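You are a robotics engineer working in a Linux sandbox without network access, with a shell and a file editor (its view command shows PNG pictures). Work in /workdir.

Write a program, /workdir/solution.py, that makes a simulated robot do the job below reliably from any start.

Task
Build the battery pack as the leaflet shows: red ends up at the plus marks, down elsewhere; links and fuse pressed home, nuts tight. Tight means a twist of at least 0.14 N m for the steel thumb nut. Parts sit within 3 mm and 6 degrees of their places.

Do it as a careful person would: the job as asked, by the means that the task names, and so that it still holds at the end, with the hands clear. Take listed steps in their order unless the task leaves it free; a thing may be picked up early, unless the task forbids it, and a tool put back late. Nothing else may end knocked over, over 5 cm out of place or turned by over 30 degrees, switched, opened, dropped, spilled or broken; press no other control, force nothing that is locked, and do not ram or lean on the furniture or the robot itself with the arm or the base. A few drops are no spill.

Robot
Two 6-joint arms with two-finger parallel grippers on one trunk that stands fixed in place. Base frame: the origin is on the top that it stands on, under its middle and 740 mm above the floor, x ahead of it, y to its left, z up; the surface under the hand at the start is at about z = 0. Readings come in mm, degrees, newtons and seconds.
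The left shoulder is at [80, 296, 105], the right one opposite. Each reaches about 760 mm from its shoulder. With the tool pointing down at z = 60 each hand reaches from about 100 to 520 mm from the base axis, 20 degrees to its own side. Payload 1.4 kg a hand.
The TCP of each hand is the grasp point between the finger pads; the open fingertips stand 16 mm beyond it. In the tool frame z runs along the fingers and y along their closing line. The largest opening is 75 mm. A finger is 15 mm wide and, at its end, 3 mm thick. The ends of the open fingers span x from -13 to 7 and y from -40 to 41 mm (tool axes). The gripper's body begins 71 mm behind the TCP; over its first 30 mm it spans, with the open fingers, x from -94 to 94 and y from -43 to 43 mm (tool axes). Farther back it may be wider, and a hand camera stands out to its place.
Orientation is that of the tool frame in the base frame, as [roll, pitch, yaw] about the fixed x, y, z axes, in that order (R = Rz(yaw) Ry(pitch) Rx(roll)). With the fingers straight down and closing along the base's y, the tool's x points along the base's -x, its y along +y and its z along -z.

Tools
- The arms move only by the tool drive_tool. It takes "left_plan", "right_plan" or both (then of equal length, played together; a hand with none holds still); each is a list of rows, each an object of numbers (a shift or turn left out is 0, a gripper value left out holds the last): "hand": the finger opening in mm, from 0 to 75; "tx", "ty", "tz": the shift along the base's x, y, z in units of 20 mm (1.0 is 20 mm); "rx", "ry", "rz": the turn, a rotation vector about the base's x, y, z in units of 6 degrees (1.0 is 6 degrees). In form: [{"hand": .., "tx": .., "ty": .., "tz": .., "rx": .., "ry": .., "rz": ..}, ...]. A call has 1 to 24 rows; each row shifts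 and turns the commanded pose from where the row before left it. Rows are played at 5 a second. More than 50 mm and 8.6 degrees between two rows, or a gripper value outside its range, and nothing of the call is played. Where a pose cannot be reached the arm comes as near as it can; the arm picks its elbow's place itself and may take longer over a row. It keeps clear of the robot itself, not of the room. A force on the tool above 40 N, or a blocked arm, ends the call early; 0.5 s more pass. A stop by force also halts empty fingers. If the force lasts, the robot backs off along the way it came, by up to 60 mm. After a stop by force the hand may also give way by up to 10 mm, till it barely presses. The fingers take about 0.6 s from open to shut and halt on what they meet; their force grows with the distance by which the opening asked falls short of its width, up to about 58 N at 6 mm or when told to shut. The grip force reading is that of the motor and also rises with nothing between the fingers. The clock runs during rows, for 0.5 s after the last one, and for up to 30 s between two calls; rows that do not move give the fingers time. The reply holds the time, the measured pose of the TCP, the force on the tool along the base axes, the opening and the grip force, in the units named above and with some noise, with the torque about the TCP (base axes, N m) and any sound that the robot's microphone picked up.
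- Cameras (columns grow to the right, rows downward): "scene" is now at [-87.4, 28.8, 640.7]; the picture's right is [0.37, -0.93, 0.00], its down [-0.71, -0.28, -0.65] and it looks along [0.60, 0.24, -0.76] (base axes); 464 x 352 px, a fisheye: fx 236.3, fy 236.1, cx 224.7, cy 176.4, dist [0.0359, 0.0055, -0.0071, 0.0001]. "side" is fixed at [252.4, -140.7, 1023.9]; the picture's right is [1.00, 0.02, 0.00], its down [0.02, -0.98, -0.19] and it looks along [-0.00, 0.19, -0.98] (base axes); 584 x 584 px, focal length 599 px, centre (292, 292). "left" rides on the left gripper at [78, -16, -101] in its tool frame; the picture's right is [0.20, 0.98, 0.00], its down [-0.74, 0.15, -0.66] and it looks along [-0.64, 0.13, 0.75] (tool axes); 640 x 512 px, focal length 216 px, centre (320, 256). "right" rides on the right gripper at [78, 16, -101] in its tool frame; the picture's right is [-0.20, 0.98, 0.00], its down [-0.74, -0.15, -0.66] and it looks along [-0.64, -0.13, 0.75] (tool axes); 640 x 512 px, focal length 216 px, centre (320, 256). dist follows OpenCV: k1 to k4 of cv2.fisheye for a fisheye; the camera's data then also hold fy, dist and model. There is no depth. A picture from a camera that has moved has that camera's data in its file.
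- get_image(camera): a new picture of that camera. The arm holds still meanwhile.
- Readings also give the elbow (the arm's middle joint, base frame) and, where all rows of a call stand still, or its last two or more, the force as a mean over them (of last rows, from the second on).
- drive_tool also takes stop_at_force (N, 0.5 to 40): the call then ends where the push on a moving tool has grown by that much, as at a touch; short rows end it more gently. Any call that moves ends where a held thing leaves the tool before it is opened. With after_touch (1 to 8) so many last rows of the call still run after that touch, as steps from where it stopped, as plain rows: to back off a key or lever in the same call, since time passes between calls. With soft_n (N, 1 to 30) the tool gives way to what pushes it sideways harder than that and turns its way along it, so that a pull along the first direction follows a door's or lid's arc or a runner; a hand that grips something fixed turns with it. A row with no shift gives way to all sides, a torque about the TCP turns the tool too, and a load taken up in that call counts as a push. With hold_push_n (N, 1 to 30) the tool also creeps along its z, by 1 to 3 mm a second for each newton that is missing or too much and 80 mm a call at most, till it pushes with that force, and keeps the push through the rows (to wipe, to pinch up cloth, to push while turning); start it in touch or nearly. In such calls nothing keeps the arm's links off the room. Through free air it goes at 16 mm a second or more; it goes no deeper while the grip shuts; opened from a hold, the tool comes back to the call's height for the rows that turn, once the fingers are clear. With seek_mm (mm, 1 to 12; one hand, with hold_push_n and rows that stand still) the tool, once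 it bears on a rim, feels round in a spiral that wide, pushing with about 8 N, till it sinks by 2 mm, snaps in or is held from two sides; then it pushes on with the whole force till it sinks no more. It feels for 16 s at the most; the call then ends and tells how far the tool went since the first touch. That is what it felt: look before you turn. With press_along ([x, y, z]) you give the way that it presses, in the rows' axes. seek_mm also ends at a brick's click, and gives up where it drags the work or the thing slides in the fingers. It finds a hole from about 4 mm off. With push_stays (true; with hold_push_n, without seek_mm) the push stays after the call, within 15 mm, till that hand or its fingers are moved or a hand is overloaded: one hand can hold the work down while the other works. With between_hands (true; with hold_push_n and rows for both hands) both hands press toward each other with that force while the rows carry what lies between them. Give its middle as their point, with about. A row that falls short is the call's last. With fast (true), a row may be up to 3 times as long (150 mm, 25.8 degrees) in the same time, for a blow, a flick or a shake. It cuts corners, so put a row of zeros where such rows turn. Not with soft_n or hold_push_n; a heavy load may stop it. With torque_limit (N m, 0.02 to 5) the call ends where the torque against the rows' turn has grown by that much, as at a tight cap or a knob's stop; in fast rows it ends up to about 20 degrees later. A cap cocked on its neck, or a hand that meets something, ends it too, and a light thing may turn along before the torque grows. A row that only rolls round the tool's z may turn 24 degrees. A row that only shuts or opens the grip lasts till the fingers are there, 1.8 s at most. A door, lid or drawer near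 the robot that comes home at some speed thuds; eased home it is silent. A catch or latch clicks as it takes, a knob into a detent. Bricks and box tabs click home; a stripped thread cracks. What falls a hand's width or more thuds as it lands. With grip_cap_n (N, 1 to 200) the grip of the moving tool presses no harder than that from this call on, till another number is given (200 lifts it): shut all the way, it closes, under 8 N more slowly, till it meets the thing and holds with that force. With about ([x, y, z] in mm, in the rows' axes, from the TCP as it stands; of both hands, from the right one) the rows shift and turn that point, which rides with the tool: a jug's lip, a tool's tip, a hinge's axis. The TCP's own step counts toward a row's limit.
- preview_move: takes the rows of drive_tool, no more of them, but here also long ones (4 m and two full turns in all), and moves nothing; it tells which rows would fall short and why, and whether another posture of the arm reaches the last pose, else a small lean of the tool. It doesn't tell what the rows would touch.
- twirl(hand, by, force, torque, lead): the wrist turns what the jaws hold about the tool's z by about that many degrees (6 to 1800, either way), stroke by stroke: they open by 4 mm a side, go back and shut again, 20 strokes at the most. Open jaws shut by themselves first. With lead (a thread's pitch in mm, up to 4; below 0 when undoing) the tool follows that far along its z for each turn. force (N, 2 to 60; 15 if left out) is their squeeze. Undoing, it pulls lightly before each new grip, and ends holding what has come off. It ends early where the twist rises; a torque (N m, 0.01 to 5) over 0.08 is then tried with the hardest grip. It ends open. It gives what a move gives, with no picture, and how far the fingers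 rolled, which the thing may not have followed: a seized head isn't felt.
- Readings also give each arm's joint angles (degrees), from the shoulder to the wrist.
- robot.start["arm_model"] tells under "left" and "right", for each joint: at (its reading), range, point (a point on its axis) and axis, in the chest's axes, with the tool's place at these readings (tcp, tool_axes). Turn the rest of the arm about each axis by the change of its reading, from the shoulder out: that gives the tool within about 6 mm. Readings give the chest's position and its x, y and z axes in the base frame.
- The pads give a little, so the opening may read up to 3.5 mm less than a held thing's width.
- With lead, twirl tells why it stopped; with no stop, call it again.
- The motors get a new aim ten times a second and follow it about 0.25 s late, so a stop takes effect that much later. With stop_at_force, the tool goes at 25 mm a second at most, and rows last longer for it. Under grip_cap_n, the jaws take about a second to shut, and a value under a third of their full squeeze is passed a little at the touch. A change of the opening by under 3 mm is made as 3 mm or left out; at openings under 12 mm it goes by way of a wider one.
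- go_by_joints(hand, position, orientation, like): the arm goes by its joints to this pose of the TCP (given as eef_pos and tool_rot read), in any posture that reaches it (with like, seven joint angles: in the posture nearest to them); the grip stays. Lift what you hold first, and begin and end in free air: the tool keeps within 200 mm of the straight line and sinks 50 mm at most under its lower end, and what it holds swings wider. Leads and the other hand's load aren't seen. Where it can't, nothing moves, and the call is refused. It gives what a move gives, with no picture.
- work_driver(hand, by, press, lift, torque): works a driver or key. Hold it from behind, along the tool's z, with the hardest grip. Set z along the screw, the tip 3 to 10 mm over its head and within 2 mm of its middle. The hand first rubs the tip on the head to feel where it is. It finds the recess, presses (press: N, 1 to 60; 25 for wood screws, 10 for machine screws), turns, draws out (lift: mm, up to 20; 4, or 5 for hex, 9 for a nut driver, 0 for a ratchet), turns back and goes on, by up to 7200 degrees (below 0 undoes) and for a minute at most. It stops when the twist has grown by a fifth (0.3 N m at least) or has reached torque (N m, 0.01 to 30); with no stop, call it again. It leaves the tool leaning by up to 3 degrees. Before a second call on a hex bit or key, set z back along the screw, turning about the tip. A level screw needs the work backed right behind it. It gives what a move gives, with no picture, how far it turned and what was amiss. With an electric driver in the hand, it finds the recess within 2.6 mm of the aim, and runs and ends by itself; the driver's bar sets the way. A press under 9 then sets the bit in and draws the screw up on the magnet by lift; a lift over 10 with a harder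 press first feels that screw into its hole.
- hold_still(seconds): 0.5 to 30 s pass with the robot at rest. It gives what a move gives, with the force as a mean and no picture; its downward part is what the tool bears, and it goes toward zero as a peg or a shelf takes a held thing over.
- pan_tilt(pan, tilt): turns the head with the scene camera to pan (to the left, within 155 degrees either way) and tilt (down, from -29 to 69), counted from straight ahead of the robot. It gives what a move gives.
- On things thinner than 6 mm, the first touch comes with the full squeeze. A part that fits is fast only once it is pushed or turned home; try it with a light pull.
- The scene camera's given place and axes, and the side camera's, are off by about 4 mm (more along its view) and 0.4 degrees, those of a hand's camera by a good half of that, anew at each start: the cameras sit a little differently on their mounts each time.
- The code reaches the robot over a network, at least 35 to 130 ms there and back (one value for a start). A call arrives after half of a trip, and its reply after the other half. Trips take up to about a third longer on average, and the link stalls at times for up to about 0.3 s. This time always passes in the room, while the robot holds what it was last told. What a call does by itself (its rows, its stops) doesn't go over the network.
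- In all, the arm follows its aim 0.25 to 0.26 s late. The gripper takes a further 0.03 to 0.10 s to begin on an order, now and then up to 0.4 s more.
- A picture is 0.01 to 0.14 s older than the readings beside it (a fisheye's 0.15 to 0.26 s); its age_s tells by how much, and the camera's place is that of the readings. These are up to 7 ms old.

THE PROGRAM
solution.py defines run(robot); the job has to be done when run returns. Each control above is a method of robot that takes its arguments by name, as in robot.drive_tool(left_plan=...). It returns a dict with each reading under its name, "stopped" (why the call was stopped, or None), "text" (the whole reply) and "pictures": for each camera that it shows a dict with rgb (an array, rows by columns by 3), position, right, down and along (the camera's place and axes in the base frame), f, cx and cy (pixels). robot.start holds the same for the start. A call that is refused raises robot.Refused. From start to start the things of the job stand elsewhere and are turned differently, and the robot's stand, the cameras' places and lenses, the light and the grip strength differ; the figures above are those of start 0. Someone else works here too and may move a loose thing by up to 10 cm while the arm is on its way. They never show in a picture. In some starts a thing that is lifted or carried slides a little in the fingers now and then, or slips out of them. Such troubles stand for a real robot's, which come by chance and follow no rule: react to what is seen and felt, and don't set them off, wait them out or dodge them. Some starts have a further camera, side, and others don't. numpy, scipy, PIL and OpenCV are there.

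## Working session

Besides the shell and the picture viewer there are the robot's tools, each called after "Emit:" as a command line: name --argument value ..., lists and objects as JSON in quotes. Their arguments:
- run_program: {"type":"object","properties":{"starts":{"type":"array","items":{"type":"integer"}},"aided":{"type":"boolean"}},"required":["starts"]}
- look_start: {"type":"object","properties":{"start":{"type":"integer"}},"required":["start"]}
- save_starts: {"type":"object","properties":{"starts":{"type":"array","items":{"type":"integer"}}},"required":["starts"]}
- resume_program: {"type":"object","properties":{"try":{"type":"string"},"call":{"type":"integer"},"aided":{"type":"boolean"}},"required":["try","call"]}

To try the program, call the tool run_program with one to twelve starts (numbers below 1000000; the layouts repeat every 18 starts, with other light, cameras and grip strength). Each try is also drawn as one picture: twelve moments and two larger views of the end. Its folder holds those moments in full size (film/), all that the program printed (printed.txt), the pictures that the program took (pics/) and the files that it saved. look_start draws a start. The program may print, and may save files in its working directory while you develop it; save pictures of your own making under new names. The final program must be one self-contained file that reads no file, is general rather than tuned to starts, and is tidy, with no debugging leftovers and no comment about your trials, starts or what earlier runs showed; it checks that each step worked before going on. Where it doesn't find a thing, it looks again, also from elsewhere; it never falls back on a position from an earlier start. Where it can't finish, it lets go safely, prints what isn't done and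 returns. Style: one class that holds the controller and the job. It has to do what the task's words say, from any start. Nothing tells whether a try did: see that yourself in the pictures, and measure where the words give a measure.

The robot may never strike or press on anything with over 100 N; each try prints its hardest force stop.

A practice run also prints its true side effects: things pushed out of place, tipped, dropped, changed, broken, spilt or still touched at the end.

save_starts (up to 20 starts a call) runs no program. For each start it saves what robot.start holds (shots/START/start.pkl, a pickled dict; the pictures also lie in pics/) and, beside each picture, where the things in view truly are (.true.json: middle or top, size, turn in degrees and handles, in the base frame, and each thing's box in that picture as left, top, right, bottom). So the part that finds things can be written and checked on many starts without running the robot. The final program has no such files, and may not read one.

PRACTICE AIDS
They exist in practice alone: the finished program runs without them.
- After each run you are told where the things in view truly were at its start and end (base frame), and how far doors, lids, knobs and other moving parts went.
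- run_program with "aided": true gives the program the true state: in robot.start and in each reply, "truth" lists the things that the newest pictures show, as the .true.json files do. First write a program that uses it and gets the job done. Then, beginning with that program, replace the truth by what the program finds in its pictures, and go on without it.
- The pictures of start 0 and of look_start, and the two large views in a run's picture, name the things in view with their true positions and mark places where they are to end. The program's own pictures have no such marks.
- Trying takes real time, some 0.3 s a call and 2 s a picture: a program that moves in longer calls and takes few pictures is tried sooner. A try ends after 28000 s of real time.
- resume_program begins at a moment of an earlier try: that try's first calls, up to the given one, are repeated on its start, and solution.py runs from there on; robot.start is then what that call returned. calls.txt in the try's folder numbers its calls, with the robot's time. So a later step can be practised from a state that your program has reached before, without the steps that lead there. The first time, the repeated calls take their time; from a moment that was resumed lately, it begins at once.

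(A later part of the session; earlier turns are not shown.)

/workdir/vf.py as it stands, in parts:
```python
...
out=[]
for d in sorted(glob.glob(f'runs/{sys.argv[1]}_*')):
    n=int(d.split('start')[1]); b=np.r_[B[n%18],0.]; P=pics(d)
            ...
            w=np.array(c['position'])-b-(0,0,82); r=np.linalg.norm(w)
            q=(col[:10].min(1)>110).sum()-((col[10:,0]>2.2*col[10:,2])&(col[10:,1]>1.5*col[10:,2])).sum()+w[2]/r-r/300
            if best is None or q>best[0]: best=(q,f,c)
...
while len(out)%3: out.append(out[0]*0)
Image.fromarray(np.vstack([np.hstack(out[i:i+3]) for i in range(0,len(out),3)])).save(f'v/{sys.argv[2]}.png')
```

View /workdir/v/top.png

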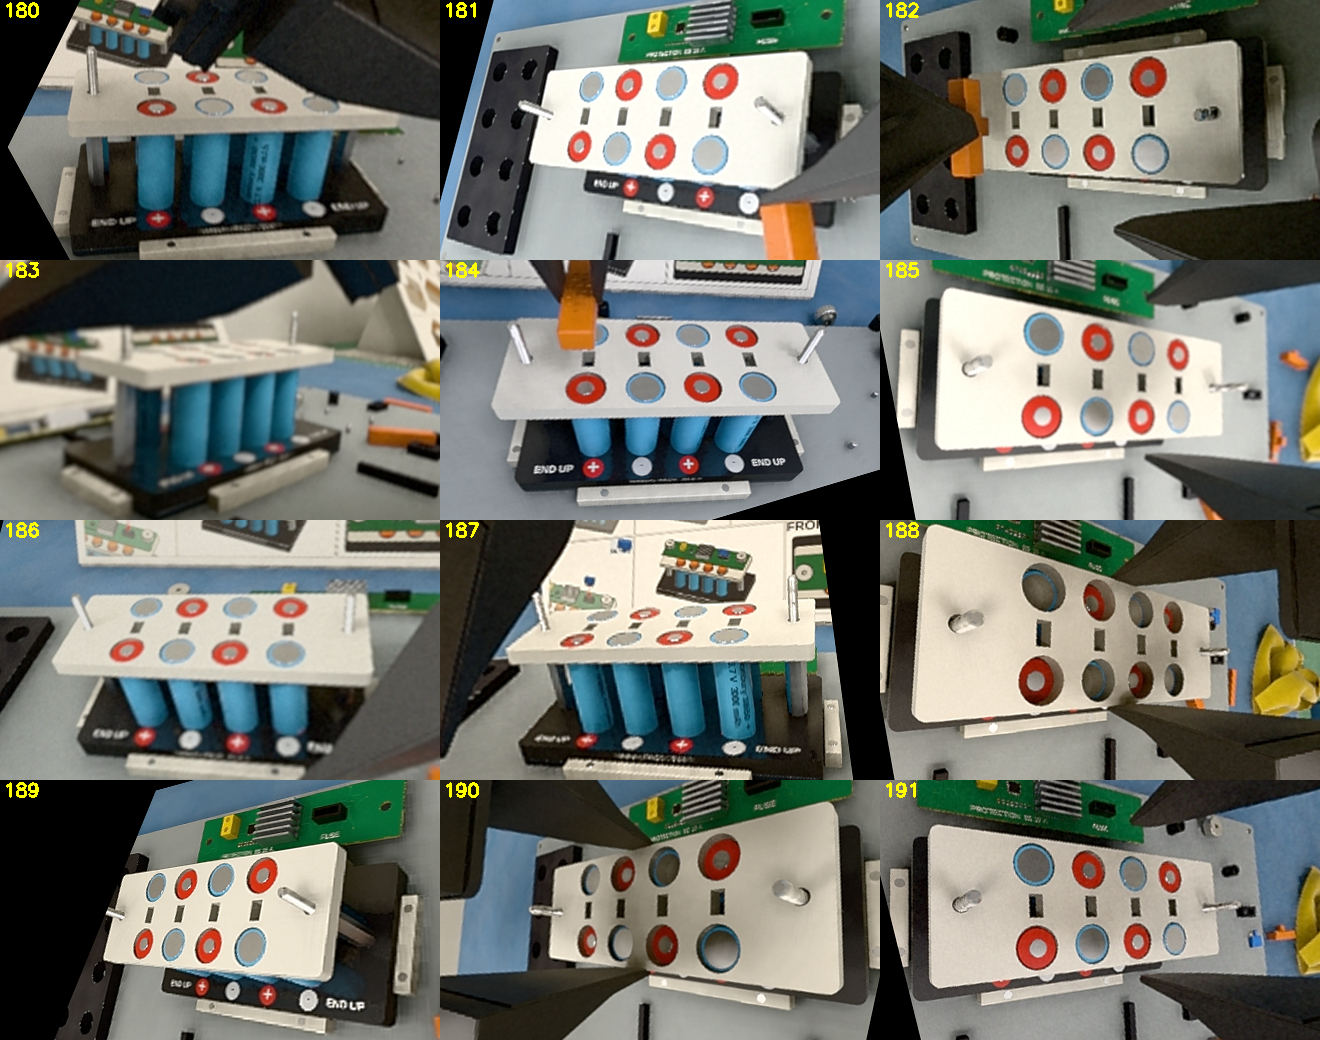

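View /workdir/v/scene.png

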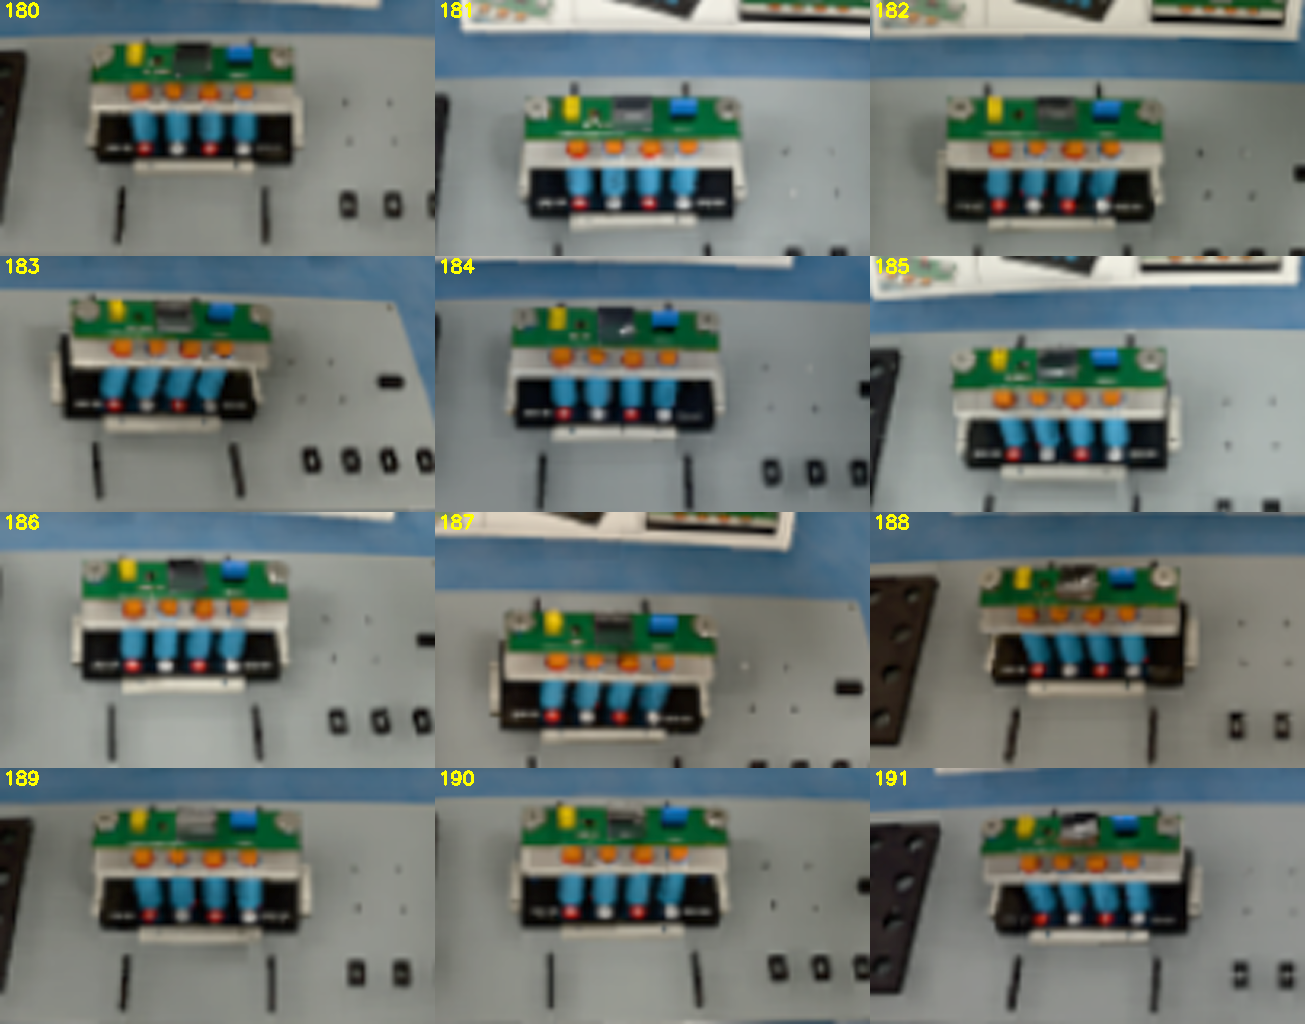

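```bash
cd /workdir && sed -e "s/{sys.argv\[1\]}_\*/{sys.argv[1]}/; s/+w\[2\]\/r-r\/300/+6*w[2]\/r-r\/300/; s/v\/{sys.argv\[2\]}/v\/one/; s/^while len(out)%3.*//" vf.py > /tmp/vf1.py && python /tmp/vf1.py 041_start183 top; cat src/e1_motion.py
```

```text
OUT_OF_REACH = "out of reach"


class Setback(Exception):
    """A step did not go as planned; the part is looked for and tried anew."""


class Lost(Setback):
    """A part is not where it was thought to be."""

    def __init__(self, part, reason):
        super().__init__(reason)
        self.part = part


def waypoints(poses, pace):
    """Poses on the straight ways between these, at most pace mm apart."""
    found = poses[:1]
    for start, end in zip(poses, poses[1:]):
        count = int(np.max(np.divide(apart(start, end), (pace, min(8, pace / 2))))) + 1
        found += [between(start, end, (k + 1) / count) for k in range(count)]
    return found


def rows_along(poses):
    """The rows of drive_tool that lead from the first of these poses through the others."""
    steps = [np.r_[(end - start)[:3, 3] / 20, angles(end[:3, :3] @ start[:3, :3].T) / 6]
             for start, end in zip(poses, poses[1:])]
    return [dict(zip(("tx", "ty", "tz", "rx", "ry", "rz"), step.tolist())) for step in steps]


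class PackBuilder:
    """Drives both arms, keeps a model of the table and builds the pack."""

    def __init__(self, robot):
        self.robot = robot
        self.random = np.random.default_rng(1)
        self.world, self.snaps, self.watcher = shift(320), 0, None
        self.arms = {hand: SimpleNamespace(
            flaws=np.zeros(len(FLAW_SPREAD)), flaw_cover=np.diag(FLAW_SPREAD ** 2), sightings=[], nudge=None,
            gains=[], part=None, ahead=[]) for hand in HANDS}
        self.note(robot.start)
        for hand, arm in self.arms.items():
            arm.given_mount = inverse(arm.read) @ camera_frame(robot.start["pictures"][hand])
            arm.mount = arm.given_mount
        self.plus = PLUS_LAYOUT
        self.base = base_shape(self.plus)
        self.leaflet = shift(145) @ spin(y=14)
        self.parts, self.stages, self.barred, self.misses, self.relays, self.surveyed = [], [], [], [], {}, False

    # ------------------------------------------------------------ where the arms are

    def note(self, reply):
        """Takes the readings from a reply of the robot."""
        self.snaps += "heard: snap" in reply["text"]
        for hand, arm in self.arms.items():
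            rotation = Rotation.from_euler("xyz", reply[hand + "_tool_rot"], degrees=True).as_matrix()
            arm.read, arm.width = pose(reply[hand + "_eef_pos"], rotation), reply[hand + "_width"]
            arm.q = joints_for(hand, arm.read)
        return reply

    def nudge(self, hand, q):
        """What the last picture showed beyond the model of the arm; it fades as the arm moves on."""
        if self.arms[hand].nudge is None:
            return np.eye(4)
        there, miss = self.arms[hand].nudge
        return untwist(miss * np.exp(-np.sum((q - there) ** 2) / 35 ** 2))

    def tool(self, hand):
        """The true pose of the tool in the world."""
        arm = self.arms[hand]
        return inverse(self.world) @ flawed_chain(hand, arm.q, arm.flaws)[0] @ self.nudge(hand, arm.q)

    def postures(self, hand, tools):
        """The joint readings at which the model of the arm has these tool poses."""
        flaws = self.arms[hand].flaws
        true = joints_for(hand, inverse(foot_flaw(hand, flaws)) @ self.world @ tools @ inverse(untwist(flaws[24:])))
        return true - joint_flaws(hand, true - joint_flaws(hand, true - flaws[:6], flaws), flaws)

    def aimed(self, hand, tool):
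        """The joint readings for a tool pose, allowing for what the last picture showed."""
        return self.postures(hand, tool @ inverse(self.nudge(hand, self.postures(hand, tool))))

    def posture(self, hand, tool):
        q = self.aimed(hand, tool)
        if joint_room(q) < -2:
            raise Setback("the %s hand does not reach there" % hand)
        return q

    # ------------------------------------------------------------ what is in the way

    def landmarks(self):
        return [(form, np.eye(4)) for form in [self.base] + FIXTURE]

    def scenery(self):
        fixed = [(form, np.eye(4)) for form in [TABLE] + FITTINGS + ROOM]
        return fixed + [(LEAFLET, self.leaflet), (STAND, inverse(self.world))]

    def resting(self, but=None):
        """The parts that no hand holds."""
        return [(part.form, part.frame) for part in self.parts if part is not but and part.hand is None]

    def obstacles(self, but=None):
        unseen = [] if self.surveyed else [(shape([box((-300, 200), 420, (0, 78), "mat", edges=False)]), np.eye(4))]
        return self.landmarks() + self.scenery() + self.resting(but) + unseen

    def balls(self, hand, q, width, load=None):
        """Balls that fill the arm at postures (n, 6), with a load of (shape, pose in the tool)."""
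        tool, centres, lines = flawed_chain(hand, q, self.arms[hand].flaws)
        local, radii = gripper_balls(hand, round(width))
        if load is not None:
            points = load[0].points[::len(load[0].points) // 60 + 1]
            local, radii = np.vstack([local, apply(load[1], points)]), np.r_[radii, np.full(len(points), 1.5)]
        points = np.concatenate([apply(tool, local), arm_balls(centres, lines)[:, 3:]], 1)
        return apply(inverse(self.world), points), np.r_[radii, ARM_RADII[3:]]

    def load(self, hand):
        part = self.arms[hand].part
        return None if part is None else (part.form, part.in_hand)

    def gaps(self, hand, q, width, bodies):
        """Clearance of the arm with its load, at postures (n, 6), from the bodies and the other arm."""
        other = self.arms[OTHER[hand]]
        centres, radii = self.balls(hand, q, width, self.load(hand))
        gaps = clearance(centres, radii, bodies)
        for posture in [other.q] + other.ahead:
            (theirs,), their_radii = self.balls(OTHER[hand], posture[None], other.width, self.load(OTHER[hand]))
            near = ball_gaps(centres[:, ::6], radii[::6], theirs[::3], their_radii[::3]) < 130
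            gaps[near] = np.minimum(gaps[near], ball_gaps(centres[near], radii, theirs, their_radii))
        return gaps

    # ------------------------------------------------------------ moving

    def drive(self, hand, rows, **options):
        """Plays rows with one hand; returns why the robot stopped them, if it did."""
        try:
            reply = self.note(self.robot.drive_tool(**{hand + "_plan": rows}, **options))
        except self.robot.Refused as refusal:
            raise Setback("a move was refused: %s" % refusal) from refusal
        return reply["stopped"] or (OUT_OF_REACH if OUT_OF_REACH in reply["text"] else None)

    def follow(self, hand, postures, pace, width=None, **options):
        """Leads an arm through postures; returns why it was stopped, if it was.

        Where something holds the arm back, its aim is taken back toward where it is.
        """
        arm = self.arms[hand]
        poses = waypoints([arm.read, *chain(hand, np.array(postures))[0]], pace)
        for first in range(0, len(poses) - 1, 24):
            some = poses[first:first + 25]
            rows = rows_along(some)
            if width is not None and not first:
                rows[0]["hand"] = float(width)
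            stopped = self.drive(hand, rows, **options)
            if stopped:
                return stopped
            lag = apart(arm.read, some[-1])[0]
            if lag > 25:
                eased = between(some[-1], arm.read, min(1 - 20 / lag, 80 / lag))
                self.drive(hand, rows_along(waypoints([some[-1], eased], 45)))
                return "held back"
        return None

    def steps(self, hand, start, goal, pace):
        """Postures on the straight line of the joints, about pace mm apart."""
        tools = chain(hand, np.linspace(start, goal, 7))[0]
        moves = twist(inverse(tools[:-1]) @ tools[1:])
        length = 6 * max(np.linalg.norm(moves[:, :3], axis=1).max(), 4 * np.linalg.norm(moves[:, 3:], axis=1).max())
        return np.linspace(start, goal, int(length / pace) + 2)[1:]

    def route(self, hand, goal, width):
        """Postures to pass on a way to the goal that keeps clear of everything."""
        start, bodies = self.arms[hand].q, self.obstacles()
        ends = np.array([start, goal])
        end_gaps, end_places = self.gaps(hand, ends, width, bodies), chain(hand, ends)[0][:, :3, 3]
        end_rooms = joint_room(ends, width)

        def clear(q):
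            away = np.linalg.norm(chain(hand, q)[0][:, None, :3, 3] - end_places, axis=2)
            needed = np.minimum(margin, (end_gaps - 1.5 + margin * away / 110).min(1))
            needed_room = np.minimum(margin / 2 - 1, (end_rooms - 0.5 + margin * away / 200).min(1))
            return (self.gaps(hand, q, width, bodies) >= needed) & (joint_room(q, width) >= needed_room)

        def length(a, b):
            return np.linalg.norm((a - b) * (1, 1, 0.8, 0.6, 0.6, 0.4), axis=-1)

        def onward(here):
            for k, node in enumerate(nodes):
                yield (length(here, node) + 3, 1.5 * length(node, goal), k or None,
                       lambda node=node: node if clear(self.steps(hand, here, node, 9)).all() else None)

        middle = (start + goal) / 2
        lifts = [(0, -lift, bend * lift, tip * lift, 0, 0) for lift in (7, 15, 28) for bend, tip in ((0, 0), (-0.8, 1))]
        above = [joints_for(hand, moved(chain(hand, ends)[0], height * UP)) for height in (25, 60, 110)]
        for margin in (13, 9, 5):
            if clear(self.steps(hand, start, goal, 9)).all():
                return [goal]
            scatter = self.random.normal(size=(100, 6)) * (22, 20, 20, 25, 20, 25)
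            nodes = np.vstack([q + lifts for q in (start, middle, goal)] + above + [
                PARKED, middle - (0, 20, 10, 0, 0, 0) + scatter[:60],
                start + scatter[60:80] / 2, goal + scatter[80:] / 2])
            nodes = nodes[joint_room(nodes) > 1]
            nodes = np.vstack([goal, nodes[clear(nodes)]])
            found = cheapest(start, onward, 300)
            if found is not None:
                return found[1]
        raise Setback("no clear way for the %s hand" % hand)

    def travel(self, hand, goal, width=None):
        """Takes the arm through free air to a posture, slowly where that is tight, setting the opening on the way."""
        arm, watcher, self.watcher = self.arms[hand], self.watcher, None
        if watcher == OTHER[hand]:
            self.park(watcher)
        if width is None and np.abs(goal - arm.q).max() < 1:
            return
        for stride in (3, 1):
            widest, path = max(arm.width, width or 0), []
            stops = [arm.q] + self.route(hand, goal, widest)
            for start, end in zip(stops, stops[1:]):
                steps = self.steps(hand, start, end, 12)
                tight = self.gaps(hand, steps, widest, self.obstacles()) < 12
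                path += [*steps[tight | (np.arange(len(steps))[::-1] % stride == 0)], end]
            stopped = self.follow(hand, path, 45, width)
            if stopped in (None, OUT_OF_REACH) and np.abs(goal - arm.q).max() < 5:
                return
            if arm.part:
                self.check_hold(hand)
        raise Setback("the %s hand did not get through: %s" % (hand, stopped))

    def slide(self, hand, tool, pace=10, **options):
        """Moves the tool along a straight line; returns why it was stopped, if it was."""
        start = self.tool(hand)
        count = int(apart(start, tool)[0] / 25) + 1
        path = [self.posture(hand, between(start, tool, (k + 1) / count)) for k in range(count)]
        return self.follow(hand, path, pace, **options)

    def press(self, hand, force, rows=8, **options):
        """Pushes straight down with this force, eases off and takes back most of the bend that is left in the wrist."""
        arm, tool = self.arms[hand], self.tool(hand)
        ends = chain(hand, self.postures(hand, np.array([tool, moved(tool, -5 * UP)])))[0][:, :3, 3]
        way, before = unit(ends[1] - ends[0]).tolist(), arm.q
        self.drive(hand, [{}] * rows, hold_push_n=force, press_along=way, **options)
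        if force > 6:
            self.drive(hand, [{}] * 4, hold_push_n=3, press_along=way)
        unbent = np.r_[arm.q[:3], before[1:4].sum() - arm.q[1:3].sum(), before[4:]]
        bend = (arm.read - chain(hand, unbent)[0])[:3, 3]
        if np.linalg.norm(bend) > 10:
            self.drive(hand, rows_along(waypoints([arm.read, moved(arm.read, bend - 5 * unit(bend))], 6)[:25]))

    def settle(self, hand, tool, across=0.5, along=1.0, point=(0, 0, TIP)):
        """Nudges the tool, against the friction of the joints, till a point of it is this near across and in height.

        Returns whether something is in the way.
        """
        before, strain, asked = np.inf, 0.0, self.tool(hand)[:3, 3]
        for _ in range(6):
            now = self.tool(hand)
            miss = apply(now, point) - apply(tool, point)
            size = np.linalg.norm(miss)
            if np.hypot(*miss[:2]) < across and abs(miss[2]) < along and apart(now, tool)[1] < 0.4 + across / 2:
                break
            strain += size * (size > max(1.8, 0.75 * before))
            if strain > 9:
                self.slide(hand, moved(now, now[:3, 3] - asked))
                return True
            aim = between(now, tool, 1 if size > 2.5 else 0.65)
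            if self.slide(hand, aim, 5):
                return apart(self.tool(hand), tool)[0] > 2 * across + 1
            before, asked = size, asked + aim[:3, 3] - now[:3, 3]
        return False

    def back_off(self, hand):
        """Draws a hand straight back till its arm is well clear of the room."""
        arm = self.arms[hand]
        q = joints_for(hand, np.array([moved(arm.read, (-back, 0, 0)) for back in range(0, 121, 20)]))
        clear = self.gaps(hand, q, arm.width, self.scenery()).argmax()
        if clear:
            self.follow(hand, q[1:clear + 2], 21)

    def park(self, hand, alone=False):
        """Takes an arm out of the way. If it cannot get there and need not move alone, the other arm goes first."""
        try:
            if np.abs(self.arms[hand].q - PARKED).max() > 4:
                self.travel(hand, PARKED)
        except Setback as trouble:
            if alone or isinstance(trouble, Lost):
                raise
            self.park(OTHER[hand], alone=True)
            self.park(hand, alone=True)
```

View /workdir/v/one.png

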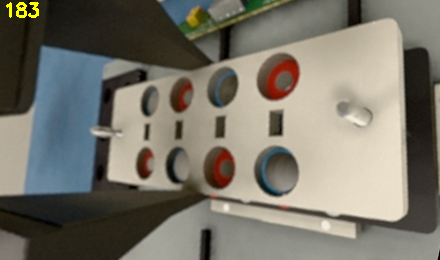

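```bash
cd /workdir && grep -n "#" solution.py | grep -v -- "-----" ; grep -n "^class\|open(\|print(" solution.py; sed -n 1,44p src/b2_things.py
```

```text
224:# How the true arm departs from its readings. Each joint has an offset, a scale error and a sag
225:# under the hand's weight; the foot is shifted and tilted; the tool sits a little askew.
484:# How a kind goes into its place: from what height it comes straight down, at what height above its place it
485:# meets the rim, how far below that it is surely inside, the pushes that seat it, and how far the tool may lean.
731:    # The lens blurs light, not picture values: the edge itself is placed in linear light.
911:# Poses in which a part fills nearly the same room.
1346:# Each hold: the axis along which the fingers close, the middle and half size of the zone that they
1347:# pinch, and how much it is disliked.
1362:# How a kind may be put down, and by how many degrees it may still lean when it is let go.
2213:            # onward[n] is the cost from each hold to a goal by n relays; leaving[n] that from each relay pose.
1521:class Setback(Exception):
1525:class Lost(Setback):
1549:class PackBuilder:
2786:                print("Trying anew: %s." % trouble)
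2805:                print("Trying anew: a %s is not seen in its place." % part.kind)
2820:        print("Not done: %s." % "; ".join(undone) if undone else "The battery pack is built.")
2837:                print("Trying anew: %s." % trouble)


# ---------------------------------------------------------------- the workplace and the parts

SEATS = [(x, y) for x in (18, -18) for y in (42, 14, -14, -42)]
ROWS, STUDS = (42, 14, -14, -42), (72, -72)
PLATE_TOP, BASE_TOP, SEAT_FLOOR, SHOULDER, STUD_TOP = 10.0, 27.0, 17.2, 74.0, 104.5
MARK_X, FUSE_Y = 34.5, -38.0
PLUS_LAYOUT = [(x > 0) == (y in (14, -42)) for x, y in SEATS]


def base_shape(plus):
    """The pack's base in its fixture, with a red or white mark beside each seat."""
    return shape(
        [box(42, 85, (PLATE_TOP, BASE_TOP), "black", 5)] + [spot(x, y, 9.4, BASE_TOP, "pit") for x, y in SEATS]
        + [spot(np.sign(x) * MARK_X, y, 5.4, BASE_TOP, "red" if red else "mark") for (x, y), red in zip(SEATS, plus)]
        + [box(sorted((s * 43.2, s * 50.6)), 50.6, (PLATE_TOP, 20), "rail", 1) for s in (-1, 1)]
        + [box(24.8, sorted((s * 86.1, s * 93.6)), (PLATE_TOP, 20), "rail", 1) for s in (-1, 1)], 3)


FIXTURE = [
    shape([box((-129.6, 109.4), 269.5, (6.9, 9.9), "plate", 6),
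           box((-129, 109), 269, (0, 7), "shade", edges=False)], 5),
    shape([box((-102.1, 82.1), (162.8, 247.2), (PLATE_TOP, 22), "black", 4)], 4),
    shape([box((-93, -71), (y - 7, y + 7), (PLATE_TOP, 18), "black", 1) for y in (-130, -168, -206, -244)]
          + [box((-2, 10), (-245, -219), (PLATE_TOP, 18), "black", 1)], 2.5)]
FITTINGS = [
    shape([solid for y in STUDS for solid in (rod(0, y, 5.2, (BASE_TOP, SHOULDER), "steel", False),
                                              rod(0, y, 2.5, (SHOULDER, STUD_TOP), "steel", False))]),
    shape([rod(x, y, 2, (PLATE_TOP, 16), "steel", False) for x in (24, -20) for y in (-136, -176)]),
    shape([box(x, (y - 2.8, y + 2.8), (PLATE_TOP, 17.9), "black", edges=False)
           for x in ((63.5, 96.5), (-116, -68)) for y in (-49.2, 49.2)])]
TABLE = shape([box((-400, 400), (-900, 595), (-30, 0), "mat", edges=False)])
ROOM = [shape([box((52, 420), (268, 600), (335, 520), "paper", edges=False)]),
        shape([box((390, 420), 900, (0, 900), "paper", edges=False)]),
        shape([box((-90, 60), (-565, -372), (0, 35), "yellow", edges=False)]),
        shape([box((-330, 400), (-900, -610), (0, 70), "green", edges=False)])]
LEAFLET = shape([box((0, 6), 215, (0, 320), "paper", edges=False)])
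STAND = shape([rod(0, 0, 52, (0, 30), "hand", False), rod(0, 0, 34, (30, 700), "hand", False)]
              + [box((24, 96), (y - 105, y + 105), (-1, 0.2), "hand", edges=False) for y in (-300, 300)]
              + [rod(60, y, 44, (0, 70), "hand", False) for y in (-300, 300)]
              + [rod(66, y, 58, (70, 145), "hand", False) for y in (-300, 300)])

SHAPES = {
```

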